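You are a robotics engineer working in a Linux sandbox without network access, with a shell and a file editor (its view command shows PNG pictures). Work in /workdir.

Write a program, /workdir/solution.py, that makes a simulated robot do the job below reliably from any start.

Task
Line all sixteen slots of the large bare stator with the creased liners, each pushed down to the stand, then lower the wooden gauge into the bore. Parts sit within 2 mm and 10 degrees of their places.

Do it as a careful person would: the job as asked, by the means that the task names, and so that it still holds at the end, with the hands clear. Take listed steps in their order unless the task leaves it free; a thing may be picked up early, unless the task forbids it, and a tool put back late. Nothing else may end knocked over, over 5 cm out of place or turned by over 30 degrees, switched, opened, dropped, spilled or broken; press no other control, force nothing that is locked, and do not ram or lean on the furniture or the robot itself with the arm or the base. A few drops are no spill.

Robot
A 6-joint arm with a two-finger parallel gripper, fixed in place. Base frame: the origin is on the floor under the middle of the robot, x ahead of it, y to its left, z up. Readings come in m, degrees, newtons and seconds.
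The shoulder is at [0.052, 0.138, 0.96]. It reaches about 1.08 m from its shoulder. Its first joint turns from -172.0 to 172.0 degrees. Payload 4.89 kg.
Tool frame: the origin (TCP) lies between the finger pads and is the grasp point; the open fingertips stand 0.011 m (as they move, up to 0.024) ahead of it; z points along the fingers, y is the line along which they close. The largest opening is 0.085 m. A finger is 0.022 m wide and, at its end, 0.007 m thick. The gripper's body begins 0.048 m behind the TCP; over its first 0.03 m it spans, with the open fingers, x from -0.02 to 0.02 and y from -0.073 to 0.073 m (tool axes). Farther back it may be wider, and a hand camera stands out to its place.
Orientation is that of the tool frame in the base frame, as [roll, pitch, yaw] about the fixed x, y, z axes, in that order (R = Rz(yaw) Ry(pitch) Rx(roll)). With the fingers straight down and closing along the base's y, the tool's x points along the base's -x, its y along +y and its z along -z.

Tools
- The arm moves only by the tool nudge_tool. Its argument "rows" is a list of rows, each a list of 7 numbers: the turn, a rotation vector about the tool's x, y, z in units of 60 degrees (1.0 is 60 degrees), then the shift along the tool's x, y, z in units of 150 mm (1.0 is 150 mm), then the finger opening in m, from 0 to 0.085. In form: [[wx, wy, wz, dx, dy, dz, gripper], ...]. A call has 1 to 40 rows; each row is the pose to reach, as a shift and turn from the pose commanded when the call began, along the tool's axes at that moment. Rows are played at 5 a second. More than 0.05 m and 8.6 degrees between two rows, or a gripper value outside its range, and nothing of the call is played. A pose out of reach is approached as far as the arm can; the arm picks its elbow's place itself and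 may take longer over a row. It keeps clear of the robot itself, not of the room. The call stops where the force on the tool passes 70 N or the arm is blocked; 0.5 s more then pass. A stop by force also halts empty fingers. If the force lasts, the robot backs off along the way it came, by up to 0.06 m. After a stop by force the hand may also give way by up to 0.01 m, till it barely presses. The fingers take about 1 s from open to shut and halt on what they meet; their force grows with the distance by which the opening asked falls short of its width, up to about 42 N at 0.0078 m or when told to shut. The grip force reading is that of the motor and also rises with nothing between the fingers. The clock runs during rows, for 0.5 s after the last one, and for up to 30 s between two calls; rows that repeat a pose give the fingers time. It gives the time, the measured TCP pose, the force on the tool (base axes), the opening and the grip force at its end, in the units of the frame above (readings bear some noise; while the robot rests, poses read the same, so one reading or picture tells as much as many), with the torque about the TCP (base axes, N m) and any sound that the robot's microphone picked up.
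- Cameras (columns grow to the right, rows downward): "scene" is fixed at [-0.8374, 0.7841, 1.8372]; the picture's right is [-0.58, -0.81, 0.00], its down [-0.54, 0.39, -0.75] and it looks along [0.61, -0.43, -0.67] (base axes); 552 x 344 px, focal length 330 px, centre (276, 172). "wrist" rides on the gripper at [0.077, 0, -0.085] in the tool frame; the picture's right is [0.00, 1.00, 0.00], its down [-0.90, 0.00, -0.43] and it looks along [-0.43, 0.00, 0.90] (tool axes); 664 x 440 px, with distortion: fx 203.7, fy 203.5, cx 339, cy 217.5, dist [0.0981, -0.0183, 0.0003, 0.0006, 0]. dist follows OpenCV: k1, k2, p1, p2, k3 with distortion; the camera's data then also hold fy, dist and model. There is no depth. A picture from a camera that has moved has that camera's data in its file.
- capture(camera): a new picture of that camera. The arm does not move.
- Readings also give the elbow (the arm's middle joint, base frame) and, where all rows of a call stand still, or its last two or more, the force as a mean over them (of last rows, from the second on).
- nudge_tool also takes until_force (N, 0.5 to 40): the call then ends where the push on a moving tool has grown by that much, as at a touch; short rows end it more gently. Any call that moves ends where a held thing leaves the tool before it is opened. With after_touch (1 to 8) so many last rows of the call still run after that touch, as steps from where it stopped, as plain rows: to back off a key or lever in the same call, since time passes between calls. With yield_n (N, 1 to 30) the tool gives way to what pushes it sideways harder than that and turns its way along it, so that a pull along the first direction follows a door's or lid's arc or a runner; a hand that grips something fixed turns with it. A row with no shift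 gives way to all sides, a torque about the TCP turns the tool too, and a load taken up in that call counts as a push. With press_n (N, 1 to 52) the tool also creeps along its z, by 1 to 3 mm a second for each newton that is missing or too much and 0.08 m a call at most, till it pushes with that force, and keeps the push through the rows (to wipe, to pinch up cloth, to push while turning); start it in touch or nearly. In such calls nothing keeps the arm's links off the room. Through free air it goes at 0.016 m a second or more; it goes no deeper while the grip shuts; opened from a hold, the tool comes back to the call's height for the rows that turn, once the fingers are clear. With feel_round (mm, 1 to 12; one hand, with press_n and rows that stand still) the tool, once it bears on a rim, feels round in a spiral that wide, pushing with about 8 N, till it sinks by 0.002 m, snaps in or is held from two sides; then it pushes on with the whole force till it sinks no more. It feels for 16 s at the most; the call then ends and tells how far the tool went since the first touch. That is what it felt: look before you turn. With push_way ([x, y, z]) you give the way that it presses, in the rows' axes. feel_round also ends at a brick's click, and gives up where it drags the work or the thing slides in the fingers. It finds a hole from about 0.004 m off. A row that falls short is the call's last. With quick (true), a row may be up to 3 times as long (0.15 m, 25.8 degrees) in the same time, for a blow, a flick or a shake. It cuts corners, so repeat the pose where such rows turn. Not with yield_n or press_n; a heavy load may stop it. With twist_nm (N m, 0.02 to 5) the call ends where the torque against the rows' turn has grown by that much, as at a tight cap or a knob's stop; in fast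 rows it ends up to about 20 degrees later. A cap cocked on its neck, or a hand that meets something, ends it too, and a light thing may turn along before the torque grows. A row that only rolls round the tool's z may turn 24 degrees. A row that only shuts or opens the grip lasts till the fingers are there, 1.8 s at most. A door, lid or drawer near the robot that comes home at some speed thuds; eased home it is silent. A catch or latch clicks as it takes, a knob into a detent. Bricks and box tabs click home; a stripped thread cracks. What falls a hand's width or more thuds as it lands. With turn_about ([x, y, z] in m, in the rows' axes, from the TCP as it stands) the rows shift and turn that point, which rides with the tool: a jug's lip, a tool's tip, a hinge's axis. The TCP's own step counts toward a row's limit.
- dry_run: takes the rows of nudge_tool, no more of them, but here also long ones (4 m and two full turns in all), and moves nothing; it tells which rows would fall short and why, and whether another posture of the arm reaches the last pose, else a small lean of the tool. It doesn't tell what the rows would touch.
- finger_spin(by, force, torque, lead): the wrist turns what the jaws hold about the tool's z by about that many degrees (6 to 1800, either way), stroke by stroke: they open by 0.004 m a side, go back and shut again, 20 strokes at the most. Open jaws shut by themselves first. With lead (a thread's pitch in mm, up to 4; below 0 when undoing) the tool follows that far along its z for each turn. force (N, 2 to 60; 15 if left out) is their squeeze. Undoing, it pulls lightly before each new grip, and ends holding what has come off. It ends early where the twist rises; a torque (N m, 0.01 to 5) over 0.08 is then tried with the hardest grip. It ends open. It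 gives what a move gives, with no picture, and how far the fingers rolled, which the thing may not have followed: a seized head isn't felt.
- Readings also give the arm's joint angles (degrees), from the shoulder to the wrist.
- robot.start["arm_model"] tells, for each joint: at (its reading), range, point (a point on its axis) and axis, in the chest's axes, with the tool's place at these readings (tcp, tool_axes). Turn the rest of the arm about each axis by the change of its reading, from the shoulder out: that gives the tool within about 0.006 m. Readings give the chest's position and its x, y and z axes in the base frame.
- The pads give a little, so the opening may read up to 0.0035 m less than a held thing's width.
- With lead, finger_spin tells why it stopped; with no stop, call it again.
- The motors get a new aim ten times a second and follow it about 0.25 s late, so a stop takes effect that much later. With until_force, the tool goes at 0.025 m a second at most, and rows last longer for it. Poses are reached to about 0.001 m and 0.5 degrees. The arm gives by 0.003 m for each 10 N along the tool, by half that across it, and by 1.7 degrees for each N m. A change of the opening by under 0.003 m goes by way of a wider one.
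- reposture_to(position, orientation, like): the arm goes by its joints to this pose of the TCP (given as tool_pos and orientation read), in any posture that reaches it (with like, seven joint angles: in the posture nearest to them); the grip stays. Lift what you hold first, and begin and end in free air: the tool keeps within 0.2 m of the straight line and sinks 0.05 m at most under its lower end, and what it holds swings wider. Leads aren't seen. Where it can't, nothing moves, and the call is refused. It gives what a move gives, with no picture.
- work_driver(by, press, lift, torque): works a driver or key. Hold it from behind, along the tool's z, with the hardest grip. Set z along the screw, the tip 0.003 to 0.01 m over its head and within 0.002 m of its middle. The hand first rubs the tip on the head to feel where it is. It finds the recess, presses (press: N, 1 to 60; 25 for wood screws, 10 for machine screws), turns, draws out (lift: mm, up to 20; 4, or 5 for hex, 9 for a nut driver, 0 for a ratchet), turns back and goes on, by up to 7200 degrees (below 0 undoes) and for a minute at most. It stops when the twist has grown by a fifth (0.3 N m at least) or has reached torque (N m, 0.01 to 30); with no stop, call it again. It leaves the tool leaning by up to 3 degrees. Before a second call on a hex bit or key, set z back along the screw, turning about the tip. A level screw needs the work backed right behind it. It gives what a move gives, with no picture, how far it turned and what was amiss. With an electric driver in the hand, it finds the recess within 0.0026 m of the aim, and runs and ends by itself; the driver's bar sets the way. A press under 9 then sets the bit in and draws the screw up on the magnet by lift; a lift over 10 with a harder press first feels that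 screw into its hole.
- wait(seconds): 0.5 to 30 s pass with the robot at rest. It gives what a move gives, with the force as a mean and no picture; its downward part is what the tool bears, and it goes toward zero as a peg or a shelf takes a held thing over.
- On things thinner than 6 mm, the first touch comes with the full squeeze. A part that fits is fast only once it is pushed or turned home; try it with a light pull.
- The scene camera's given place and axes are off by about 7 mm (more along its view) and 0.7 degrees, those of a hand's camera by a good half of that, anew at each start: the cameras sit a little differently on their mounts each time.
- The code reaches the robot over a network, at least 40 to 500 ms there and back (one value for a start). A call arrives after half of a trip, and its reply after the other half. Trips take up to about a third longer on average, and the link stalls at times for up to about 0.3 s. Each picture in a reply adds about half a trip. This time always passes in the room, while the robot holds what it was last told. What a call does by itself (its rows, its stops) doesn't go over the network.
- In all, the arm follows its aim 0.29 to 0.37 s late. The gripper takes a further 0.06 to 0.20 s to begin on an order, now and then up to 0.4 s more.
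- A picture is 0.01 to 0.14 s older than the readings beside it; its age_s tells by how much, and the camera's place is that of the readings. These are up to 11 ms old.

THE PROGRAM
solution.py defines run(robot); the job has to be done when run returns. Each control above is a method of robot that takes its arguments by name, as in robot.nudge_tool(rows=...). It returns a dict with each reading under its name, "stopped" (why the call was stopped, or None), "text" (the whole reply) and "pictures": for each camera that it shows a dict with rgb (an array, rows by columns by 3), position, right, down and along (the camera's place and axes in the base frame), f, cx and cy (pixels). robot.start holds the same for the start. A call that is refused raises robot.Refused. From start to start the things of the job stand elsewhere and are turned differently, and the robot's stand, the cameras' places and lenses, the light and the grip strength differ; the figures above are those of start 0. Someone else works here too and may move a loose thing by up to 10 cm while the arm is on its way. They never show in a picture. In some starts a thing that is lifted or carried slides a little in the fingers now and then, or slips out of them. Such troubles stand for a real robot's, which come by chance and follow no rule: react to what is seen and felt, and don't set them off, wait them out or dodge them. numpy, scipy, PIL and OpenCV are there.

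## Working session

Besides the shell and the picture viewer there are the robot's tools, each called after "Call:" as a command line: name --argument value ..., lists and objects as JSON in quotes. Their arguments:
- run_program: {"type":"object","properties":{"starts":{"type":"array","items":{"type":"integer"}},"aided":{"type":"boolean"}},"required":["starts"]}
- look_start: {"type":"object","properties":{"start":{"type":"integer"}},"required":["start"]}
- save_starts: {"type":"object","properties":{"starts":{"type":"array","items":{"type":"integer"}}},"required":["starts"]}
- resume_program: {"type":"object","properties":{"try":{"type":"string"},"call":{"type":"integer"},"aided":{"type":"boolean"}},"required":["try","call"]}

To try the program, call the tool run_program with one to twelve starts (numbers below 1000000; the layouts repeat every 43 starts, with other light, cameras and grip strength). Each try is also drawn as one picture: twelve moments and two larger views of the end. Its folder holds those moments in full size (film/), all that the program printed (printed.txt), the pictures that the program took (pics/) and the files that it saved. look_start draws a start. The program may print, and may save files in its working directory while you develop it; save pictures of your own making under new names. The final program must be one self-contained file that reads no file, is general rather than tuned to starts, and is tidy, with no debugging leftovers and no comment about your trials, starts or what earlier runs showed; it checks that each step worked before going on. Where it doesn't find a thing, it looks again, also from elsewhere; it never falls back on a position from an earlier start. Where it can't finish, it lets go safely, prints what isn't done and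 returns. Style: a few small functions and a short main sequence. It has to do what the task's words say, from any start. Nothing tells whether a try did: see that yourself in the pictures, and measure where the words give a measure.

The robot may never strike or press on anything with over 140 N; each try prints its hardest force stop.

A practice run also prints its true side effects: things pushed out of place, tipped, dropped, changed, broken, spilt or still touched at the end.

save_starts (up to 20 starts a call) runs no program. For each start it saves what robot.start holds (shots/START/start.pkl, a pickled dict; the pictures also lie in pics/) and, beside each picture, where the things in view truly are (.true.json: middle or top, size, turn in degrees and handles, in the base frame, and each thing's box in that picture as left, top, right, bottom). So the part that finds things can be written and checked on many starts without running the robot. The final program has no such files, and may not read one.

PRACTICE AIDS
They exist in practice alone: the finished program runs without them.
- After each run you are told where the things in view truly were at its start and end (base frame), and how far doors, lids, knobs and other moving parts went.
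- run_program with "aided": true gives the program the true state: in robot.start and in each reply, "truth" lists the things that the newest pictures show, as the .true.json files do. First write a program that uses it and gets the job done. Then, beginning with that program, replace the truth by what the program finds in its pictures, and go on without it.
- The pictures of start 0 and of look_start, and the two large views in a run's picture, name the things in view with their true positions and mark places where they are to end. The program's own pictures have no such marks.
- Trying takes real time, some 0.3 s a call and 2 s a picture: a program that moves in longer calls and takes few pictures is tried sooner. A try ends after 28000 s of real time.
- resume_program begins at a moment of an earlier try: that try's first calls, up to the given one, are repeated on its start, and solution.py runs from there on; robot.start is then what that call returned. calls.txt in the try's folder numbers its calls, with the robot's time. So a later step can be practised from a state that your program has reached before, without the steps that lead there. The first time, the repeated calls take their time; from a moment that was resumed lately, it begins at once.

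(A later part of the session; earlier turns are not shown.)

```bash
cd /workdir; python3 -c "
import json,pickle,collections
for s in [5,22,44,1]:
    for c in ['scene','wrist']:
        d=json.load(open('shots/%d/pics/000_%s.true.json'%(s,c)))
        print(s,c, d.keys())
        for t in d['things']: print('  ',t)
" | cut -c1-260
python3 -c "
import cv2,numpy as np
ims=[cv2.imread('shots/%d/pics/000_scene.png'%s) for s in [0,2,5,19,22,24]]
print([i.shape for i in ims])
h=min(i.shape[0] for i in ims); w=min(i.shape[1] for i in ims)
ims=[cv2.resize(i,(828,516),interpolation=cv2.INTER_CUBIC) for i in ims]
cv2.imwrite('/tmp/a.png',np.vstack([np.hstack(ims[i:i+2]) for i in (0,2,4)]))
"
```

```text
5 scene dict_keys(['time_s', 'things'])
   {'name': 'creased slot liner', 'centre': [0.233, 0.526, 0.765], 'size': [0.02, 0.014, 0.05], 'yaw': 158.0, 'tilt': 0, 'foot_top_z': [0.74, 0.79], 'box': [391, 151, 397, 161]}
   {'name': 'creased slot liner', 'centre': [0.216, 0.582, 0.765], 'size': [0.02, 0.014, 0.05], 'yaw': -40.0, 'tilt': 0, 'foot_top_z': [0.74, 0.79]}
   {'name': 'creased slot liner', 'centre': [0.264, 0.827, 0.765], 'size': [0.02, 0.014, 0.05], 'yaw': -113.0, 'tilt': 0, 'foot_top_z': [0.74, 0.79]}
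   {'name': 'creased slot liner', 'centre': [0.177, 0.507, 0.765], 'size': [0.02, 0.014, 0.05], 'yaw': 111.0, 'tilt': 0, 'foot_top_z': [0.74, 0.79]}
   {'name': 'creased slot liner', 'centre': [0.285, 0.413, 0.765], 'size': [0.02, 0.014, 0.05], 'yaw': -126.0, 'tilt': 0, 'foot_top_z': [0.74, 0.79], 'box': [393, 169, 399, 179]}
   {'name': 'creased slot liner', 'centre': [0.319, 0.748, 0.765], 'size': [0.02, 0.014, 0.05], 'yaw': 166.0, 'tilt': 0, 'foot_top_z': [0.74, 0.79], 'box': [422, 135, 428, 144]}
   {'name': 'creased slot liner', 'centre': [0.066, 0.612, 0.765], 'size': [0.02, 0.014, 0.05], 'yaw': 163.0, 'tilt': 0, 'foot_top_z': [0.74, 0.79], 'box': [366, 131, 372, 140]}
   {'name': 'creased slot liner', 'centre': [0.403, 0.29, 0.765], 'size': [0.02, 0.014, 0.05], 'yaw': -156.0, 'tilt': 0, 'foot_top_z': [0.74, 0.79], 'box': [409, 196, 416, 206]}
   {'name': 'creased slot liner', 'centre': [0.568, 0.395, 0.765], 'size': [0.02, 0.014, 0.05], 'yaw': 76.0, 'tilt': 0, 'foot_top_z': [0.74, 0.79], 'box': [455, 197, 463, 207]}
   {'name': 'creased slot liner', 'centre': [0.467, 0.524, 0.762], 'size': [0.02, 0.014, 0.05], 'yaw': 111.0, 'tilt': 52, 'foot_top_z': [0.738, 0.786], 'box': [440, 170, 445, 181]}
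   {'name': 'creased slot liner', 'centre': [0.323, 0.506, 0.765], 'size': [0.02, 0.014, 0.05], 'yaw': -133.0, 'tilt': 0, 'foot_top_z': [0.74, 0.79], 'box': [407, 161, 414, 170]}
   {'name': 'creased slot liner', 'centre': [0.457, 0.302, 0.765], 'size': [0.02, 0.014, 0.05], 'yaw': 22.0, 'tilt': 0, 'foot_top_z': [0.74, 0.79], 'box': [422, 200, 430, 210]}
   {'name': 'creased slot liner', 'centre': [0.283, 0.515, 0.765], 'size': [0.02, 0.014, 0.05], 'yaw': -43.0, 'tilt': 0, 'foot_top_z': [0.74, 0.79]}
   {'name': 'creased slot liner', 'centre': [0.614, 0.434, 0.765], 'size': [0.02, 0.014, 0.05], 'yaw': -17.0, 'tilt': 0, 'foot_top_z': [0.74, 0.79], 'box': [468, 196, 477, 206]}
   {'name': 'creased slot liner', 'centre': [0.295, 0.484, 0.765], 'size': [0.02, 0.014, 0.05], 'yaw': 50.0, 'tilt': 0, 'foot_top_z': [0.74, 0.79], 'box': [400, 161, 407, 171]}
   {'name': 'wooden bore gauge', 'centre': [0.595, 0.536, 0.777], 'size': [0.087, 0.087, 0.074], 'yaw': 132.0, 'tilt': 0, 'foot_top_z': [0.74, 0.814], 'box': [461, 175, 485, 196]}
5 wrist dict_keys(['time_s', 'things'])
   {'name': 'creased slot liner', 'centre': [0.233, 0.526, 0.765], 'size': [0.02, 0.014, 0.05], 'yaw': 158.0, 'tilt': 0, 'foot_top_z': [0.74, 0.79], 'box': [355, 253, 363, 271]}
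   {'name': 'creased slot liner', 'centre': [0.216, 0.582, 0.765], 'size': [0.02, 0.014, 0.05], 'yaw': -40.0, 'tilt': 0, 'foot_top_z': [0.74, 0.79], 'box': [377, 248, 388, 265]}
   {'name': 'creased slot liner', 'centre': [0.264, 0.827, 0.765], 'size': [0.02, 0.014, 0.05], 'yaw': -113.0, 'tilt': 0, 'foot_top_z': [0.74, 0.79], 'box': [471, 264, 493, 283]}
   {'name': 'creased slot liner', 'centre': [0.177, 0.507, 0.765], 'size': [0.02, 0.014, 0.05], 'yaw': 111.0, 'tilt': 0, 'foot_top_z': [0.74, 0.79], 'box': [347, 235, 356, 251]}
   {'name': 'creased slot liner', 'centre': [0.285, 0.413, 0.765], 'size': [0.02, 0.014, 0.05], 'yaw': -126.0, 'tilt': 0, 'foot_top_z': [0.74, 0.79], 'box': [309, 270, 318, 288]}
   {'name': 'creased slot liner', 'centre': [0.319, 0.748, 0.765], 'size': [0.02, 0.014, 0.05], 'yaw': 166.0, 'tilt': 0, 'foot_top_z': [0.74, 0.79]}
   {'name': 'creased slot liner', 'centre': [0.066, 0.612, 0.765], 'size': [0.02, 0.014, 0.05], 'yaw': 163.0, 'tilt': 0, 'foot_top_z': [0.74, 0.79], 'box': [397, 190, 410, 207]}
   {'name': 'creased slot liner', 'centre': [0.403, 0.29, 0.765], 'size': [0.02, 0.014, 0.05], 'yaw': -156.0, 'tilt': 0, 'foot_top_z': [0.74, 0.79], 'box': [265, 303, 277, 323]}
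   {'name': 'creased slot liner', 'centre': [0.568, 0.395, 0.765], 'size': [0.02, 0.014, 0.05], 'yaw': 76.0, 'tilt': 0, 'foot_top_z': [0.74, 0.79], 'box': [308, 342, 316, 362]}
   {'name': 'creased slot liner', 'centre': [0.467, 0.524, 0.762], 'size': [0.02, 0.014, 0.05], 'yaw': 111.0, 'tilt': 52, 'foot_top_z': [0.738, 0.786], 'box': [347, 322, 360, 333]}
   {'name': 'creased slot liner', 'centre': [0.323, 0.506, 0.765], 'size': [0.02, 0.014, 0.05], 'yaw': -133.0, 'tilt': 0, 'foot_top_z': [0.74, 0.79], 'box': [346, 281, 354, 299]}
   {'name': 'creased slot liner', 'centre': [0.457, 0.302, 0.765], 'size': [0.02, 0.014, 0.05], 'yaw': 22.0, 'tilt': 0, 'foot_top_z': [0.74, 0.79], 'box': [272, 316, 283, 337]}
   {'name': 'creased slot liner', 'centre': [0.283, 0.515, 0.765], 'size': [0.02, 0.014, 0.05], 'yaw': -43.0, 'tilt': 0, 'foot_top_z': [0.74, 0.79], 'box': [350, 269, 358, 288]}
   {'name': 'creased slot liner', 'centre': [0.614, 0.434, 0.765], 'size': [0.02, 0.014, 0.05], 'yaw': -17.0, 'tilt': 0, 'foot_top_z': [0.74, 0.79], 'box': [323, 351, 327, 372]}
   {'name': 'creased slot liner', 'centre': [0.295, 0.484, 0.765], 'size': [0.02, 0.014, 0.05], 'yaw': 50.0, 'tilt': 0, 'foot_top_z': [0.74, 0.79], 'box': [338, 272, 345, 291]}
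   {'name': 'wooden bore gauge', 'centre': [0.595, 0.536, 0.777], 'size': [0.087, 0.087, 0.074], 'yaw': 132.0, 'tilt': 0, 'foot_top_z': [0.74, 0.814], 'box': [344, 340, 372, 375]}
22 scene dict_keys(['time_s', 'things'])
   {'name': 'creased slot liner', 'centre': [0.184, 0.608, 0.765], 'size': [0.02, 0.014, 0.05], 'yaw': -177.0, 'tilt': 0, 'foot_top_z': [0.74, 0.79], 'box': [388, 132, 394, 141]}
   {'name': 'creased slot liner', 'centre': [0.079, 0.712, 0.765], 'size': [0.02, 0.014, 0.05], 'yaw': 121.0, 'tilt': 0, 'foot_top_z': [0.74, 0.79]}
   {'name': 'creased slot liner', 'centre': [0.28, 0.805, 0.765], 'size': [0.02, 0.014, 0.05], 'yaw': 42.0, 'tilt': 0, 'foot_top_z': [0.74, 0.79], 'box': [418, 117, 424, 126]}
   {'name': 'creased slot liner', 'centre': [0.25, 0.818, 0.746], 'size': [0.02, 0.014, 0.05], 'yaw': 132.0, 'tilt': 90, 'foot_top_z': [0.738, 0.755]}
   {'name': 'creased slot liner', 'centre': [0.322, 0.514, 0.765], 'size': [0.02, 0.014, 0.05], 'yaw': 158.0, 'tilt': 0, 'foot_top_z': [0.74, 0.79], 'box': [409, 154, 416, 163]}
   {'name': 'creased slot liner', 'centre': [0.25, 0.57, 0.765], 'size': [0.02, 0.014, 0.05], 'yaw': -88.0, 'tilt': 0, 'foot_top_z': [0.74, 0.79]}
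   {'name': 'creased slot liner', 'centre': [0.322, 0.461, 0.765], 'size': [0.02, 0.014, 0.05], 'yaw': 35.0, 'tilt': 0, 'foot_top_z': [0.74, 0.79], 'box': [405, 161, 412, 170]}
   {'name': 'creased slot liner', 'centre': [0.289, 0.406, 0.765], 'size': [0.02, 0.014, 0.05], 'yaw': 119.0, 'tilt': 0, 'foot_top_z': [0.74, 0.79], 'box': [395, 165, 401, 175]}
   {'name': 'creased slot liner', 'centre': [0.501, 0.394, 0.765], 'size': [0.02, 0.014, 0.05], 'yaw': 42.0, 'tilt': 0, 'foot_top_z': [0.74, 0.79], 'box': [441, 187, 449, 196]}
   {'name': 'creased slot liner', 'centre': [0.445, 0.734, 0.765], 'size': [0.02, 0.014, 0.05], 'yaw': -56.0, 'tilt': 0, 'foot_top_z': [0.74, 0.79]}
   {'name': 'creased slot liner', 'centre': [0.178, 0.538, 0.765], 'size': [0.02, 0.014, 0.05], 'yaw': -78.0, 'tilt': 0, 'foot_top_z': [0.74, 0.79]}
   {'name': 'creased slot liner', 'centre': [0.469, 0.55, 0.765], 'size': [0.02, 0.014, 0.05], 'yaw': 152.0, 'tilt': 0, 'foot_top_z': [0.74, 0.79], 'box': [443, 161, 450, 171]}
   {'name': 'creased slot liner', 'centre': [0.449, 0.353, 0.746], 'size': [0.02, 0.014, 0.05], 'yaw': -132.0, 'tilt': 90, 'foot_top_z': [0.738, 0.755], 'box': [424, 190, 433, 200]}
   {'name': 'creased slot liner', 'centre': [0.253, 0.487, 0.765], 'size': [0.02, 0.014, 0.05], 'yaw': -168.0, 'tilt': 0, 'foot_top_z': [0.74, 0.79], 'box': [393, 152, 400, 161]}
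   {'name': 'wooden bore gauge', 'centre': [0.539, 0.588, 0.777], 'size': [0.087, 0.087, 0.074], 'yaw': -40.0, 'tilt': 0, 'foot_top_z': [0.74, 0.814], 'box': [452, 158, 475, 177]}
   {'name': 'liner rack', 'centre': [0.172, 0.72, 0.755], 'size': [0.104, 0.19, 0.03], 'yaw': -42.0, 'tilt': 0, 'foot_top_z': [0.74, 0.77], 'box': [374, 116, 416, 137]}
22 wrist dict_keys(['time_s', 'things'])
   {'name': 'creased slot liner', 'centre': [0.184, 0.608, 0.765], 'size': [0.02, 0.014, 0.05], 'yaw': -177.0, 'tilt': 0, 'foot_top_z': [0.74, 0.79], 'box': [387, 259, 400, 283]}
   {'name': 'creased slot liner', 'centre': [0.079, 0.712, 0.765], 'size': [0.02, 0.014, 0.05], 'yaw': 121.0, 'tilt': 0, 'foot_top_z': [0.74, 0.79], 'box': [449, 213, 477, 235]}
   {'name': 'creased slot liner', 'centre': [0.28, 0.805, 0.765], 'size': [0.02, 0.014, 0.05], 'yaw': 42.0, 'tilt': 0, 'foot_top_z': [0.74, 0.79]}
   {'name': 'creased slot liner', 'centre': [0.25, 0.818, 0.746], 'size': [0.02, 0.014, 0.05], 'yaw': 132.0, 'tilt': 90, 'foot_top_z': [0.738, 0.755], 'box': [480, 284, 501, 302]}
   {'name': 'creased slot liner', 'centre': [0.322, 0.514, 0.765], 'size': [0.02, 0.014, 0.05], 'yaw': 158.0, 'tilt': 0, 'foot_top_z': [0.74, 0.79], 'box': [341, 307, 348, 333]}
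   {'name': 'creased slot liner', 'centre': [0.25, 0.57, 0.765], 'size': [0.02, 0.014, 0.05], 'yaw': -88.0, 'tilt': 0, 'foot_top_z': [0.74, 0.79], 'box': [365, 285, 377, 307]}
   {'name': 'creased slot liner', 'centre': [0.322, 0.461, 0.765], 'size': [0.02, 0.014, 0.05], 'yaw': 35.0, 'tilt': 0, 'foot_top_z': [0.74, 0.79], 'box': [315, 307, 325, 333]}
   {'name': 'creased slot liner', 'centre': [0.289, 0.406, 0.765], 'size': [0.02, 0.014, 0.05], 'yaw': 119.0, 'tilt': 0, 'foot_top_z': [0.74, 0.79], 'box': [287, 296, 301, 321]}
   {'name': 'creased slot liner', 'centre': [0.501, 0.394, 0.765], 'size': [0.02, 0.014, 0.05], 'yaw': 42.0, 'tilt': 0, 'foot_top_z': [0.74, 0.79], 'box': [290, 357, 301, 384]}
   {'name': 'creased slot liner', 'centre': [0.445, 0.734, 0.765], 'size': [0.02, 0.014, 0.05], 'yaw': -56.0, 'tilt': 0, 'foot_top_z': [0.74, 0.79], 'box': [434, 362, 444, 373]}
   {'name': 'creased slot liner', 'centre': [0.178, 0.538, 0.765], 'size': [0.02, 0.014, 0.05], 'yaw': -78.0, 'tilt': 0, 'foot_top_z': [0.74, 0.79], 'box': [351, 257, 363, 279]}
   {'name': 'creased slot liner', 'centre': [0.469, 0.55, 0.765], 'size': [0.02, 0.014, 0.05], 'yaw': 152.0, 'tilt': 0, 'foot_top_z': [0.74, 0.79], 'box': [354, 349, 362, 376]}
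   {'name': 'creased slot liner', 'centre': [0.449, 0.353, 0.746], 'size': [0.02, 0.014, 0.05], 'yaw': -132.0, 'tilt': 90, 'foot_top_z': [0.738, 0.755], 'box': [270, 343, 287, 356]}
   {'name': 'creased slot liner', 'centre': [0.253, 0.487, 0.765], 'size': [0.02, 0.014, 0.05], 'yaw': -168.0, 'tilt': 0, 'foot_top_z': [0.74, 0.79], 'box': [328, 284, 335, 310]}
   {'name': 'wooden bore gauge', 'centre': [0.539, 0.588, 0.777], 'size': [0.087, 0.087, 0.074], 'yaw': -40.0, 'tilt': 0, 'foot_top_z': [0.74, 0.814], 'box': [354, 359, 391, 408]}
   {'name': 'liner rack', 'centre': [0.172, 0.72, 0.755], 'size': [0.104, 0.19, 0.03], 'yaw': -42.0, 'tilt': 0, 'foot_top_z': [0.74, 0.77], 'box': [396, 213, 505, 292]}
44 scene dict_keys(['time_s', 'things'])
   {'name': 'creased slot liner', 'centre': [0.245, 0.856, 0.779], 'size': [0.02, 0.014, 0.05], 'yaw': -146.0, 'tilt': 0, 'foot_top_z': [0.754, 0.804]}
   {'name': 'creased slot liner', 'centre': [0.338, 0.583, 0.765], 'size': [0.02, 0.014, 0.05], 'yaw': -96.0, 'tilt': 0, 'foot_top_z': [0.74, 0.79]}
   {'name': 'creased slot liner', 'centre': [0.175, 0.754, 0.765], 'size': [0.02, 0.014, 0.05], 'yaw': 171.0, 'tilt': 0, 'foot_top_z': [0.74, 0.79]}
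   {'name': 'creased slot liner', 'centre': [0.318, 0.727, 0.765], 'size': [0.02, 0.014, 0.05], 'yaw': -151.0, 'tilt': 0, 'foot_top_z': [0.74, 0.79], 'box': [379, 160, 385, 168]}
   {'name': 'creased slot liner', 'centre': [0.533, 0.462, 0.765], 'size': [0.02, 0.014, 0.05], 'yaw': 75.0, 'tilt': 0, 'foot_top_z': [0.74, 0.79], 'box': [397, 213, 404, 222]}
   {'name': 'creased slot liner', 'centre': [0.525, 0.525, 0.779], 'size': [0.02, 0.014, 0.05], 'yaw': 136.0, 'tilt': 0, 'foot_top_z': [0.754, 0.804], 'box': [402, 201, 409, 211]}
   {'name': 'creased slot liner', 'centre': [0.603, 0.657, 0.746], 'size': [0.02, 0.014, 0.05], 'yaw': 148.0, 'tilt': 90, 'foot_top_z': [0.738, 0.755], 'box': [425, 198, 435, 204]}
   {'name': 'creased slot liner', 'centre': [0.642, 0.48, 0.765], 'size': [0.02, 0.014, 0.05], 'yaw': 165.0, 'tilt': 0, 'foot_top_z': [0.74, 0.79], 'box': [422, 223, 430, 233]}
   {'name': 'creased slot liner', 'centre': [0.742, 0.627, 0.765], 'size': [0.02, 0.014, 0.05], 'yaw': 5.0, 'tilt': 0, 'foot_top_z': [0.74, 0.79], 'box': [456, 213, 464, 219]}
   {'name': 'creased slot liner', 'centre': [0.587, 0.479, 0.765], 'size': [0.02, 0.014, 0.05], 'yaw': -35.0, 'tilt': 0, 'foot_top_z': [0.74, 0.79], 'box': [410, 216, 417, 226]}
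   {'name': 'creased slot liner', 'centre': [0.422, 0.554, 0.765], 'size': [0.02, 0.014, 0.05], 'yaw': -69.0, 'tilt': 0, 'foot_top_z': [0.74, 0.79]}
   {'name': 'creased slot liner', 'centre': [0.489, 0.433, 0.765], 'size': [0.02, 0.014, 0.05], 'yaw': 90.0, 'tilt': 0, 'foot_top_z': [0.74, 0.79]}
   {'name': 'wooden bore gauge', 'centre': [0.667, 0.667, 0.777], 'size': [0.087, 0.087, 0.074], 'yaw': 130.0, 'tilt': 0, 'foot_top_z': [0.74, 0.814], 'box': [434, 195, 457, 215]}
44 wrist dict_keys(['time_s', 'things'])
   {'name': 'creased slot liner', 'centre': [0.245, 0.856, 0.779], 'size': [0.02, 0.014, 0.05], 'yaw': -146.0, 'tilt': 0, 'foot_top_z': [0.754, 0.804], 'box': [482, 292, 508, 320]}
   {'name': 'creased slot liner', 'centre': [0.338, 0.583, 0.765], 'size': [0.02, 0.014, 0.05], 'yaw': -96.0, 'tilt': 0, 'foot_top_z': [0.74, 0.79], 'box': [348, 314, 358, 339]}
   {'name': 'creased slot liner', 'centre': [0.175, 0.754, 0.765], 'size': [0.02, 0.014, 0.05], 'yaw': 171.0, 'tilt': 0, 'foot_top_z': [0.74, 0.79], 'box': [439, 258, 455, 277]}
   {'name': 'creased slot liner', 'centre': [0.318, 0.727, 0.765], 'size': [0.02, 0.014, 0.05], 'yaw': -151.0, 'tilt': 0, 'foot_top_z': [0.74, 0.79], 'box': [411, 309, 426, 335]}
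   {'name': 'creased slot liner', 'centre': [0.533, 0.462, 0.765], 'size': [0.02, 0.014, 0.05], 'yaw': 75.0, 'tilt': 0, 'foot_top_z': [0.74, 0.79]}
   {'name': 'creased slot liner', 'centre': [0.525, 0.525, 0.779], 'size': [0.02, 0.014, 0.05], 'yaw': 136.0, 'tilt': 0, 'foot_top_z': [0.754, 0.804], 'box': [326, 370, 333, 377]}
   {'name': 'creased slot liner', 'centre': [0.603, 0.657, 0.746], 'size': [0.02, 0.014, 0.05], 'yaw': 148.0, 'tilt': 90, 'foot_top_z': [0.738, 0.755]}
   {'name': 'creased slot liner', 'centre': [0.642, 0.48, 0.765], 'size': [0.02, 0.014, 0.05], 'yaw': 165.0, 'tilt': 0, 'foot_top_z': [0.74, 0.79]}
   {'name': 'creased slot liner', 'centre': [0.742, 0.627, 0.765], 'size': [0.02, 0.014, 0.05], 'yaw': 5.0, 'tilt': 0, 'foot_top_z': [0.74, 0.79]}
   {'name': 'creased slot liner', 'centre': [0.587, 0.479, 0.765], 'size': [0.02, 0.014, 0.05], 'yaw': -35.0, 'tilt': 0, 'foot_top_z': [0.74, 0.79]}
   {'name': 'creased slot liner', 'centre': [0.422, 0.554, 0.765], 'size': [0.02, 0.014, 0.05], 'yaw': -69.0, 'tilt': 0, 'foot_top_z': [0.74, 0.79], 'box': [336, 339, 345, 364]}
   {'name': 'creased slot liner', 'centre': [0.489, 0.433, 0.765], 'size': [0.02, 0.014, 0.05], 'yaw': 90.0, 'tilt': 0, 'foot_top_z': [0.74, 0.79], 'box': [289, 356, 298, 368]}
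   {'name': 'wooden bore gauge', 'centre': [0.667, 0.667, 0.777], 'size': [0.087, 0.087, 0.074], 'yaw': 130.0, 'tilt': 0, 'foot_top_z': [0.74, 0.814]}
1 scene dict_keys(['time_s', 'things'])
   {'name': 'creased slot liner', 'centre': [0.245, 0.856, 0.779], 'size': [0.02, 0.014, 0.05], 'yaw': -146.0, 'tilt': 0, 'foot_top_z': [0.754, 0.804], 'box': [122, 237, 131, 247]}
   {'name': 'creased slot liner', 'centre': [0.338, 0.583, 0.765], 'size': [0.02, 0.014, 0.05], 'yaw': -96.0, 'tilt': 0, 'foot_top_z': [0.74, 0.79], 'box': [173, 187, 179, 197]}
   {'name': 'creased slot liner', 'centre': [0.175, 0.754, 0.765], 'size': [0.02, 0.014, 0.05], 'yaw': 171.0, 'tilt': 0, 'foot_top_z': [0.74, 0.79], 'box': [158, 234, 165, 245]}
   {'name': 'creased slot liner', 'centre': [0.358, 0.829, 0.765], 'size': [0.02, 0.014, 0.05], 'yaw': -100.0, 'tilt': 0, 'foot_top_z': [0.74, 0.79], 'box': [116, 217, 124, 227]}
   {'name': 'creased slot liner', 'centre': [0.318, 0.727, 0.765], 'size': [0.02, 0.014, 0.05], 'yaw': -151.0, 'tilt': 0, 'foot_top_z': [0.74, 0.79], 'box': [145, 209, 152, 219]}
   {'name': 'creased slot liner', 'centre': [0.382, 0.934, 0.765], 'size': [0.02, 0.014, 0.05], 'yaw': 87.0, 'tilt': 0, 'foot_top_z': [0.74, 0.79], 'box': [87, 229, 97, 240]}
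   {'name': 'creased slot liner', 'centre': [0.226, 0.74, 0.779], 'size': [0.02, 0.014, 0.05], 'yaw': 65.0, 'tilt': 0, 'foot_top_z': [0.754, 0.804], 'box': [153, 222, 161, 233]}
   {'name': 'creased slot liner', 'centre': [0.202, 0.702, 0.765], 'size': [0.02, 0.014, 0.05], 'yaw': 120.0, 'tilt': 0, 'foot_top_z': [0.74, 0.79], 'box': [166, 222, 173, 233]}
   {'name': 'creased slot liner', 'centre': [0.533, 0.462, 0.765], 'size': [0.02, 0.014, 0.05], 'yaw': 75.0, 'tilt': 0, 'foot_top_z': [0.74, 0.79], 'box': [172, 152, 178, 159]}
   {'name': 'creased slot liner', 'centre': [0.525, 0.525, 0.779], 'size': [0.02, 0.014, 0.05], 'yaw': 136.0, 'tilt': 0, 'foot_top_z': [0.754, 0.804], 'box': [161, 157, 166, 167]}
   {'name': 'creased slot liner', 'centre': [0.603, 0.657, 0.746], 'size': [0.02, 0.014, 0.05], 'yaw': 148.0, 'tilt': 90, 'foot_top_z': [0.738, 0.755], 'box': [125, 170, 137, 175]}
   {'name': 'creased slot liner', 'centre': [0.642, 0.48, 0.765], 'size': [0.02, 0.014, 0.05], 'yaw': 165.0, 'tilt': 0, 'foot_top_z': [0.74, 0.79]}
   {'name': 'creased slot liner', 'centre': [0.742, 0.627, 0.765], 'size': [0.02, 0.014, 0.05], 'yaw': 5.0, 'tilt': 0, 'foot_top_z': [0.74, 0.79]}
   {'name': 'creased slot liner', 'centre': [0.587, 0.479, 0.765], 'size': [0.02, 0.014, 0.05], 'yaw': -35.0, 'tilt': 0, 'foot_top_z': [0.74, 0.79]}
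   {'name': 'creased slot liner', 'centre': [0.422, 0.554, 0.765], 'size': [0.02, 0.014, 0.05], 'yaw': -69.0, 'tilt': 0, 'foot_top_z': [0.74, 0.79], 'box': [168, 173, 174, 184]}
   {'name': 'creased slot liner', 'centre': [0.489, 0.433, 0.765], 'size': [0.02, 0.014, 0.05], 'yaw': 90.0, 'tilt': 0, 'foot_top_z': [0.74, 0.79], 'box': [182, 153, 188, 163]}
1 wrist dict_keys(['time_s', 'things'])
   {'name': 'creased slot liner', 'centre': [0.245, 0.856, 0.779], 'size': [0.02, 0.014, 0.05], 'yaw': -146.0, 'tilt': 0, 'foot_top_z': [0.754, 0.804], 'box': [617, 107, 676, 125]}
   {'name': 'creased slot liner', 'centre': [0.338, 0.583, 0.765], 'size': [0.02, 0.014, 0.05], 'yaw': -96.0, 'tilt': 0, 'foot_top_z': [0.74, 0.79], 'box': [411, 175, 432, 190]}
   {'name': 'creased slot liner', 'centre': [0.175, 0.754, 0.765], 'size': [0.02, 0.014, 0.05], 'yaw': 171.0, 'tilt': 0, 'foot_top_z': [0.74, 0.79], 'box': [555, 43, 611, 71]}
   {'name': 'creased slot liner', 'centre': [0.358, 0.829, 0.765], 'size': [0.02, 0.014, 0.05], 'yaw': -100.0, 'tilt': 0, 'foot_top_z': [0.74, 0.79], 'box': [550, 184, 594, 201]}
   {'name': 'creased slot liner', 'centre': [0.318, 0.727, 0.765], 'size': [0.02, 0.014, 0.05], 'yaw': -151.0, 'tilt': 0, 'foot_top_z': [0.74, 0.79], 'box': [498, 160, 531, 179]}
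   {'name': 'creased slot liner', 'centre': [0.382, 0.934, 0.765], 'size': [0.02, 0.014, 0.05], 'yaw': 87.0, 'tilt': 0, 'foot_top_z': [0.74, 0.79], 'box': [608, 196, 659, 215]}
   {'name': 'creased slot liner', 'centre': [0.226, 0.74, 0.779], 'size': [0.02, 0.014, 0.05], 'yaw': 65.0, 'tilt': 0, 'foot_top_z': [0.754, 0.804], 'box': [536, 93, 587, 111]}
   {'name': 'creased slot liner', 'centre': [0.202, 0.702, 0.765], 'size': [0.02, 0.014, 0.05], 'yaw': 120.0, 'tilt': 0, 'foot_top_z': [0.74, 0.79], 'box': [508, 74, 554, 94]}
   {'name': 'creased slot liner', 'centre': [0.533, 0.462, 0.765], 'size': [0.02, 0.014, 0.05], 'yaw': 75.0, 'tilt': 0, 'foot_top_z': [0.74, 0.79], 'box': [344, 260, 354, 280]}
   {'name': 'creased slot liner', 'centre': [0.525, 0.525, 0.779], 'size': [0.02, 0.014, 0.05], 'yaw': 136.0, 'tilt': 0, 'foot_top_z': [0.754, 0.804], 'box': [374, 261, 387, 283]}
   {'name': 'creased slot liner', 'centre': [0.603, 0.657, 0.746], 'size': [0.02, 0.014, 0.05], 'yaw': 148.0, 'tilt': 90, 'foot_top_z': [0.738, 0.755]}
   {'name': 'creased slot liner', 'centre': [0.642, 0.48, 0.765], 'size': [0.02, 0.014, 0.05], 'yaw': 165.0, 'tilt': 0, 'foot_top_z': [0.74, 0.79], 'box': [353, 298, 361, 318]}
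   {'name': 'creased slot liner', 'centre': [0.742, 0.627, 0.765], 'size': [0.02, 0.014, 0.05], 'yaw': 5.0, 'tilt': 0, 'foot_top_z': [0.74, 0.79], 'box': [408, 325, 420, 350]}
   {'name': 'creased slot liner', 'centre': [0.587, 0.479, 0.765], 'size': [0.02, 0.014, 0.05], 'yaw': -35.0, 'tilt': 0, 'foot_top_z': [0.74, 0.79], 'box': [352, 277, 361, 300]}
   {'name': 'creased slot liner', 'centre': [0.422, 0.554, 0.765], 'size': [0.02, 0.014, 0.05], 'yaw': -69.0, 'tilt': 0, 'foot_top_z': [0.74, 0.79], 'box': [391, 216, 407, 234]}
   {'name': 'creased slot liner', 'centre': [0.489, 0.433, 0.765], 'size': [0.02, 0.014, 0.05], 'yaw': 90.0, 'tilt': 0, 'foot_top_z': [0.74, 0.79], 'box': [331, 244, 341, 262]}
[(344, 552, 3), (344, 552, 3), (344, 552, 3), (344, 552, 3), (344, 552, 3), (344, 552, 3)]
```

View /tmp/a.png

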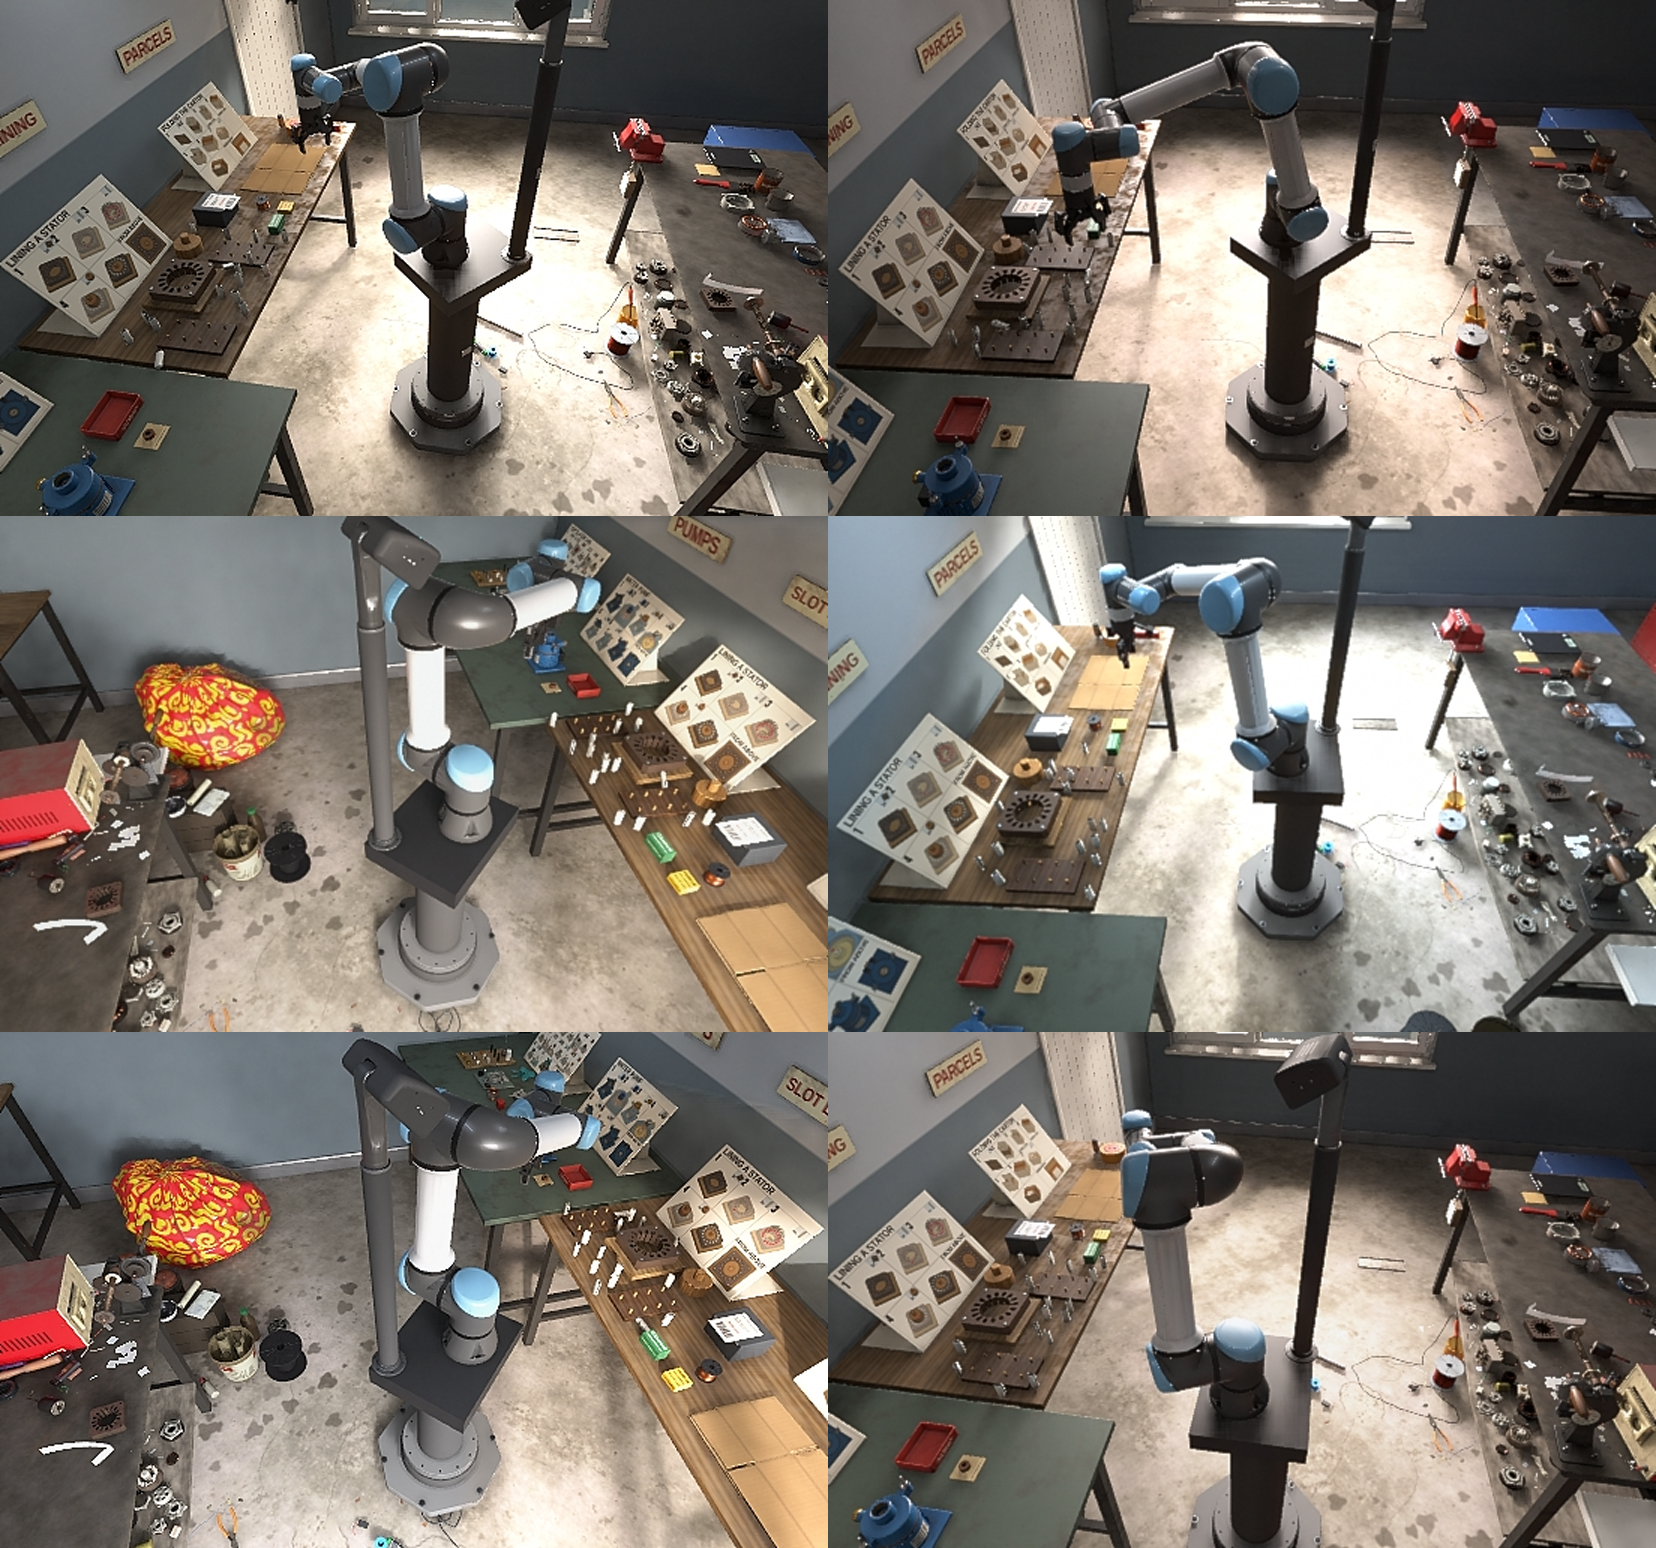

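```bash
mkdir -p /workdir/dev; cd /workdir; cat > dev/base.py <<'EOF'
import numpy as np, cv2, pickle, time
from scipy.spatial.transform import Rotation as Rot

def pose_of(r):
    return np.array(r["tool_pos"], float), Rot.from_euler("xyz", r["orientation"], degrees=True).as_matrix()

def down(yaw_deg, tilt=0.0):
    """tool x (camera side) points along yaw; fingers down; tilt turns about tool y"""
    a = np.radians(yaw_deg)
    x = np.array([np.cos(a), np.sin(a), 0]); z = np.array([0, 0, -1.0])
    R = np.column_stack([x, np.cross(z, x), z])
    return R @ Rot.from_euler("y", tilt, degrees=True).as_matrix()

class Arm:
    def __init__(s, robot):
        s.robot = robot; s.last = robot.start
        s.p, s.R = pose_of(robot.start); s.g = 0.085; s.log = []
    def rows(s, p, R, g, step=0.045, turn=8.0):
        d = s.R.T @ (np.asarray(p) - s.p); w = Rot.from_matrix(s.R.T @ R).as_rotvec(degrees=True)
        n = int(max(1, np.ceil(np.linalg.norm(d) / step), np.ceil(np.linalg.norm(w) / turn)))
        return [list(w * k / n / 60) + list(d * k / n / 0.15) + [g] for k in range(1, n + 1)]
    def go(s, p=None, R=None, g=None, hold=1, step=0.045, **kw):
        p = s.p if p is None else np.asarray(p, float); R = s.R if R is None else R; g = s.g if g is None else g
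        rows = s.rows(p, R, g, step); rows += [rows[-1]] * hold
        r = s.robot.nudge_tool(rows=rows, **kw); s.last = r
        s.p, s.R, s.g = p, R, g
        if r["stopped"]:
            print("stopped", r["stopped"]); s.p, s.R = pose_of(r)
        return r
    def snap(s, tag=""):
        r = s.robot.capture(camera="wrist")
        d = dict(r); d["tag"] = tag; d["last"] = {k: v for k, v in s.last.items() if k != "pictures"}; d["cmd"] = (s.p, s.R)
        s.log.append(d)
        return r
    def save(s):
        pickle.dump(s.log, open("log.pkl", "wb"))
EOF
cat dev/base.py > solution.py; cat >> solution.py <<'EOF'

def run(robot):
    a = Arm(robot)
    print(robot.start.get("truth"))
    t = time.time()
    r = a.go([0.42, 0.62, 1.02], down(-130, 25.5))
    print(r["text"], r.keys(), list(r.get("pictures", {})), time.time() - t)
    r = a.snap()
    print(r["text"], r.keys(), r.get("truth"))
    for p in ([0.47, 0.70, 0.98], [0.47, 0.70, 0.90], [0.47,0.70,0.86]):
        r = a.go(p, down(-130, 25.5)); print(r["text"], a.p)
        r = a.snap(); print(r.get("truth"))
    r = a.go([0.45, 0.68, 1.0], down(-130, 0)); print(r["text"], a.p)
    r = a.go([0.45, 0.68, 1.0], down(-130, -20)); print(r["text"], a.p)
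    a.snap()
    a.save()
EOF
```

```text
(no output)
```

Call:
run_program --starts '[0]' --aided true

```text
start 0: the program ran to its end; ended at 15 s after 11 calls; force stops 0; side effects: none; picture: runs/005_start0/film.png
truly, at the start (base frame, m): creased slot liner middle [0.333, 0.834, 0.765], turned 120.0 degrees; creased slot liner middle [0.332, 0.909, 0.765], turned -56.0 degrees; creased slot liner middle [0.372, 0.846, 0.765], turned 13.0 degrees; creased slot liner middle [0.217, 0.859, 0.746], turned -110.0 degrees; creased slot liner middle [0.347, 0.639, 0.765], turned 50.0 degrees; creased slot liner middle [0.298, 0.607, 0.765], turned -117.0 degrees; creased slot liner middle [0.366, 0.573, 0.765], turned 129.0 degrees; creased slot liner middle [0.407, 0.559, 0.765], turned -43.0 degrees; creased slot liner middle [0.242, 0.607, 0.765], turned 109.0 degrees; creased slot liner middle [0.599, 0.524, 0.765], turned 39.0 degrees; creased slot liner middle [0.429, 0.511, 0.779], turned -177.0 degrees; creased slot liner middle [0.458, 0.58, 0.758], turned -140.0 degrees; creased slot liner middle [0.536, 0.448, 0.765], turned 145.0 degrees; creased slot liner middle [0.48, 0.365, 0.765], turned -82.0 degrees; creased slot liner middle [0.705, 0.606, 0.765], turned 173.0 degrees; creased slot liner middle [0.357, 0.488, 0.765], turned -107.0 degrees
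truly, at the end (base frame, m): creased slot liner middle [0.333, 0.834, 0.765], turned 120.0 degrees; creased slot liner middle [0.332, 0.909, 0.765], turned -56.0 degrees; creased slot liner middle [0.372, 0.846, 0.765], turned 13.0 degrees; creased slot liner middle [0.217, 0.859, 0.746], turned -110.0 degrees; creased slot liner middle [0.347, 0.639, 0.765], turned 50.0 degrees; creased slot liner middle [0.298, 0.607, 0.765], turned -117.0 degrees; creased slot liner middle [0.366, 0.573, 0.765], turned 129.0 degrees; creased slot liner middle [0.407, 0.559, 0.765], turned -43.0 degrees; creased slot liner middle [0.242, 0.607, 0.765], turned 109.0 degrees; creased slot liner middle [0.599, 0.524, 0.765], turned 39.0 degrees; creased slot liner middle [0.429, 0.511, 0.779], turned -177.0 degrees; creased slot liner middle [0.458, 0.58, 0.758], turned -140.0 degrees; creased slot liner middle [0.536, 0.448, 0.765], turned 145.0 degrees; creased slot liner middle [0.48, 0.365, 0.765], turned -82.0 degrees; creased slot liner middle [0.705, 0.606, 0.765], turned 173.0 degrees; creased slot liner middle [0.357, 0.488, 0.765], turned -107.0 degrees
centre': [0.298, 0.607, 0.765], 'size': [0.02, 0.014, 0.05], 'yaw': -117.0, 'tilt': 0, 'foot_top_z': [0.74, 0.79]}, {'name': 'creased slot liner', 'centre': [0.366, 0.573, 0.765], 'size': [0.02, 0.014, 0.05], 'yaw': 129.0, 'tilt': 0, 'foot_top_z': [0.74, 0.79]}, {'name': 'creased slot liner', 'centre': [0.407, 0.559, 0.765], 'size': [0.02, 0.014, 0.05], 'yaw': -43.0, 'tilt': 0, 'foot_top_z': [0.74, 0.79]}, {'name': 'creased slot liner', 'centre': [0.242, 0.607, 0.765], 'size': [0.02, 0.014, 0.05], 'yaw': 109.0, 'tilt': 0, 'foot_top_z': [0.74, 0.79]}, {'name': 'creased slot liner', 'centre': [0.599, 0.524, 0.765], 'size': [0.02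, 0.014, 0.05], 'yaw': 39.0, 'tilt': 0, 'foot_top_z': [0.74, 0.79]}, {'name': 'creased slot liner', 'centre': [0.429, 0.511, 0.779], 'size': [0.02, 0.014, 0.05], 'yaw': -177.0, 'tilt': 0, 'foot_top_z': [0.754, 0.804]}, {'name': 'creased slot liner', 'centre': [0.458, 0.58, 0.758], 'size': [0.02, 0.014, 0.05], 'yaw': -140.0, 'tilt': 59, 'foot_top_z': [0.737, 0.778]}, {'name': 'creased slot liner', 'centre': [0.536, 0.448, 0.765], 'size': [0.02, 0.014, 0.05], 'yaw': 145.0, 'tilt': 0, 'foot_top_z': [0.74, 0.79]}, {'name': 'creased slot liner', 'centre': [0.48, 0.365, 0.765], 'size': [0.02, 0.014, 0.05], 'yaw': -82.0, 'tilt': 0, 'foot_top_z': [0.74, 0.79]}, {'name': 'creased slot liner', 'centre': [0.357, 0.488, 0.765], 'size': [0.02, 0.014, 0.05], 'yaw': -107.0, 'tilt': 0, 'foot_top_z': [0.74, 0.79]}, {'name': 'wooden bore gauge', 'centre': [0.62, 0.65, 0.777], 'size': [0.087, 0.087, 0.074], 'yaw': 127.0, 'tilt': 0, 'foot_top_z': [0.74, 0.814]}]
clock: 12.5
tool_pos: [0.4197, 0.634, 1.0208]
orientation: [179.8, 0.1, -130.1]
contact_force: [0.4, 1.0, -0.8]
wrist_torque: [0.0, -0.03, -0.03]
gripper_width: 0.0851
gripper_force: 0.0
joint angles: [49.8, 32.5, 0.0, 65.8, 98.3, 89.8, -0.1]
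elbow: [0.201, 0.1803, 1.3194]
joints allow a turn about the tool's z of: [170.0, -170.0]
chest position: [0.0001, 0.0, 0.9601]
chest axes: [[1.0, 0.0, 0.0], [0.0, 1.0, 0.0], [0.0, 0.0, 1.0]] [0.45 0.68 1.  ]
clock: 14.3
tool_pos: [0.4209, 0.6344, 1.0215]
orientation: [-180.0, 20.3, -130.1]
contact_force: [0.3, 0.6, -0.3]
wrist_torque: [0.01, -0.03, 0.03]
gripper_width: 0.0851
gripper_force: 0.0
joint angles: [49.8, 23.8, 0.0, 86.4, 130.5, 90.0, -0.1]
elbow: [0.1666, 0.1355, 1.3508]
joints allow a turn about the tool's z of: [170.0, -170.0]
chest position: [0.0001, 0.0, 0.9601]
chest axes: [[1.0, 0.0, 0.0], [0.0, 1.0, 0.0], [0.0, 0.0, 1.0]] [0.45 0.68 1.  ]
```

```bash
cd /workdir; ls -R runs/005_start0; cut -c1-400 runs/005_start0/printed.txt; cat runs/005_start0/calls.txt | cut -c1-300
```

```text
runs/005_start0:
calls.txt
film
film.png
log.pkl
pics
printed.txt
solution.py

runs/005_start0/film:
00_0s.png
01_0s.png
02_5s.png
03_5s.png
04_5s.png
05_5s.png
06_12s.png
07_12s.png
08_12s.png
09_12s.png
10_15s.png
11_15s.png

runs/005_start0/pics:
000_scene.json
000_scene.png
000_wrist.json
000_wrist.png
002_wrist.json
002_wrist.png
005_wrist.json
005_wrist.png
007_wrist.json
007_wrist.png
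009_wrist.json
009_wrist.png
013_wrist.json
013_wrist.png
[{'name': 'creased slot liner', 'centre': [0.333, 0.834, 0.765], 'size': [0.02, 0.014, 0.05], 'yaw': 120.0, 'tilt': 0, 'foot_top_z': [0.74, 0.79]}, {'name': 'creased slot liner', 'centre': [0.332, 0.909, 0.765], 'size': [0.02, 0.014, 0.05], 'yaw': -56.0, 'tilt': 0, 'foot_top_z': [0.74, 0.79]}, {'name': 'creased slot liner', 'centre': [0.372, 0.846, 0.765], 'size': [0.02, 0.014, 0.05], 'yaw': 13.0,
clock: 3.3
tool_pos: [0.419, 0.6201, 1.0201]
orientation: [-180.0, -25.4, -130.0]
contact_force: [0.9, 0.9, 0.2]
wrist_torque: [0.01, 0.02, 0.0]
gripper_width: 0.0851
gripper_force: 0.0
joint angles: [49.3, 50.8, 0.0, 31.5, 56.8, 90.3, -0.7]
elbow: [0.2719, 0.2544, 1.2308]
joints allow a turn about the tool's z of: [170.0, -170.0]
chest position: [0.0001, 0.0, 0.9601]
chest axes: [[1.0, 0.0002, 0.0], [-0.0002, 1.0, 0.0], [0.0, 0.0, 1.0]] dict_keys(['stopped', 'text', 'clock', 'tool_pos', 'orientation', 'contact_force', 'wrist_torque', 'gripper_width', 'gripper_force', 'joint angles', 'elbow', "joints allow a turn about the tool's z of", 'chest position', 'chest axes', 'truth', 'pictures']) [] 1.974827766418457
taken dict_keys(['stopped', 'text', 'taken', 'truth', 'pictures']) [{'name': 'creased slot liner', 'centre': [0.333, 0.834, 0.765], 'size': [0.02, 0.014, 0.05], 'yaw': 120.0, 'tilt': 0, 'foot_top_z': [0.74, 0.79]}, {'name': 'creased slot liner', 'centre': [0.332, 0.909, 0.765], 'size': [0.02, 0.014, 0.05], 'yaw': -56.0, 'tilt': 0, 'foot_top_z': [0.74, 0.79]}, {'name': 'creased slot liner', 'centre
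clock: 5.4
tool_pos: [0.4415, 0.6547, 1.002]
orientation: [179.9, -25.3, -130.1]
contact_force: [-0.3, 0.6, -0.7]
wrist_torque: [0.04, 0.02, -0.01]
gripper_width: 0.0851
gripper_force: 0.0
joint angles: [49.6, 67.6, 0.0, 1.1, 43.5, 90.1, -0.3]
elbow: [0.3089, 0.3017, 1.1218]
out of reach, approached as far as the arm can: row 2 (row 2: joint 3 at its end (1 is at the shoulder); short by 0.024 m and 0.0 degrees)
joints allow a turn about the tool's z of: [170.0, -170.0]
chest position: [0.0001, 0.0, 0.9601]
chest axes: [[1.0, 0.0, 0.0], [0.0, 1.0, 0.0], [0.0, 0.0, 1.0]] [0.47 0.7  0.98]
[{'name': 'creased slot liner', 'centre': [0.333, 0.834, 0.765], 'size': [0.02, 0.014, 0.05], 'yaw': 120.0, 'tilt': 0, 'foot_top_z': [0.74, 0.79]}, {'name': 'creased slot liner', 'centre': [0.332, 0.909, 0.765], 'size': [0.02, 0.014, 0.05], 'yaw': -56.0, 'tilt': 0, 'foot_top_z': [0.74, 0.79]}, {'name': 'creased slot liner', 'centre': [0.372, 0.846, 0.765], 'size': [0.02, 0.014, 0.05], 'yaw': 13.0,
clock: 7.7
tool_pos: [0.441, 0.6539, 0.922]
orientation: [179.9, -25.5, -130.1]
contact_force: [0.1, 0.4, 0.2]
wrist_torque: [0.0, -0.01, -0.01]
gripper_width: 0.0851
gripper_force: 0.0
joint angles: [49.6, 59.7, 0.0, 28.9, 63.2, 90.1, -0.3]
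elbow: [0.295, 0.2817, 1.1743]
joints allow a turn about the tool's z of: [170.0, -170.0]
chest position: [0.0001, 0.0, 0.9601]
chest axes: [[1.0, 0.0, 0.0], [0.0, 1.0, 0.0], [0.0, 0.0, 1.0]] [0.47 0.7  0.9 ]
[{'name': 'creased slot liner', 'centre': [0.333, 0.834, 0.765], 'size': [0.02, 0.014, 0.05], 'yaw': 120.0, 'tilt': 0, 'foot_top_z': [0.74, 0.79]}, {'name': 'creased slot liner', 'centre': [0.332, 0.909, 0.765], 'size': [0.02, 0.014, 0.05], 'yaw': -56.0, 'tilt': 0, 'foot_top_z': [0.74, 0.79]}, {'name': 'creased slot liner', 'centre': [0.372, 0.846, 0.765], 'size': [0.02, 0.014, 0.05], 'yaw': 13.0,
clock: 9.8
tool_pos: [0.4411, 0.6553, 0.8809]
orientation: [179.9, -25.4, -130.1]
contact_force: [-0.8, 0.2, -0.4]
wrist_torque: [-0.01, 0.02, 0.0]
gripper_width: 0.0851
gripper_force: 0.0
joint angles: [49.7, 60.3, 0.0, 33.9, 68.7, 90.1, -0.2]
elbow: [0.2986, 0.2858, 1.1703]
joints allow a turn about the tool's z of: [170.0, -170.0]
chest position: [0.0001, 0.0, 0.9601]
chest axes: [[1.0, 0.0, 0.0], [0.0, 1.0, 0.0], [0.0, 0.0, 1.0]] [0.47 0.7  0.86]
[{'name': 'creased slot liner', 'centre': [0.333, 0.834, 0.765], 'size': [0.02, 0.014, 0.05], 'yaw': 120.0, 'tilt': 0, 'foot_top_z': [0.74, 0.79]}, {'name': 'creased slot liner', 'centre': [0.332, 0.909, 0.765], 'size': [0.02, 0.014, 0.05], 'yaw': -56.0, 'tilt': 0, 'foot_top_z': [0.74, 0.79]}, {'name': 'creased slot liner', 'centre': [0.372, 0.846, 0.765], 'size': [0.02, 0.014, 0.05], 'yaw': 13.0,
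clock: 12.5
tool_pos: [0.4197, 0.634, 1.0208]
orientation: [179.8, 0.1, -130.1]
contact_force: [0.4, 1.0, -0.8]
wrist_torque: [0.0, -0.03, -0.03]
gripper_width: 0.0851
gripper_force: 0.0
joint angles: [49.8, 32.5, 0.0, 65.8, 98.3, 89.8, -0.1]
elbow: [0.201, 0.1803, 1.3194]
joints allow a turn about the tool's z of: [170.0, -170.0]
chest position: [0.0001, 0.0, 0.9601]
chest axes: [[1.0, 0.0, 0.0], [0.0, 1.0, 0.0], [0.0, 0.0, 1.0]] [0.45 0.68 1.  ]
clock: 14.3
tool_pos: [0.4209, 0.6344, 1.0215]
orientation: [-180.0, 20.3, -130.1]
contact_force: [0.3, 0.6, -0.3]
wrist_torque: [0.01, -0.03, 0.03]
gripper_width: 0.0851
gripper_force: 0.0
joint angles: [49.8, 23.8, 0.0, 86.4, 130.5, 90.0, -0.1]
elbow: [0.1666, 0.1355, 1.3508]
joints allow a turn about the tool's z of: [170.0, -170.0]
chest position: [0.0001, 0.0, 0.9601]
chest axes: [[1.0, 0.0, 0.0], [0.0, 1.0, 0.0], [0.0, 0.0, 1.0]] [0.45 0.68 1.  ]
1 3.3 s nudge_tool
2 3.7 s capture
3 5.4 s nudge_tool
4 5.8 s capture
5 7.7 s nudge_tool
6 8.1 s capture
7 9.8 s nudge_tool
8 10.2 s capture
9 12.5 s nudge_tool
10 14.3 s nudge_tool
11 14.7 s capture
```

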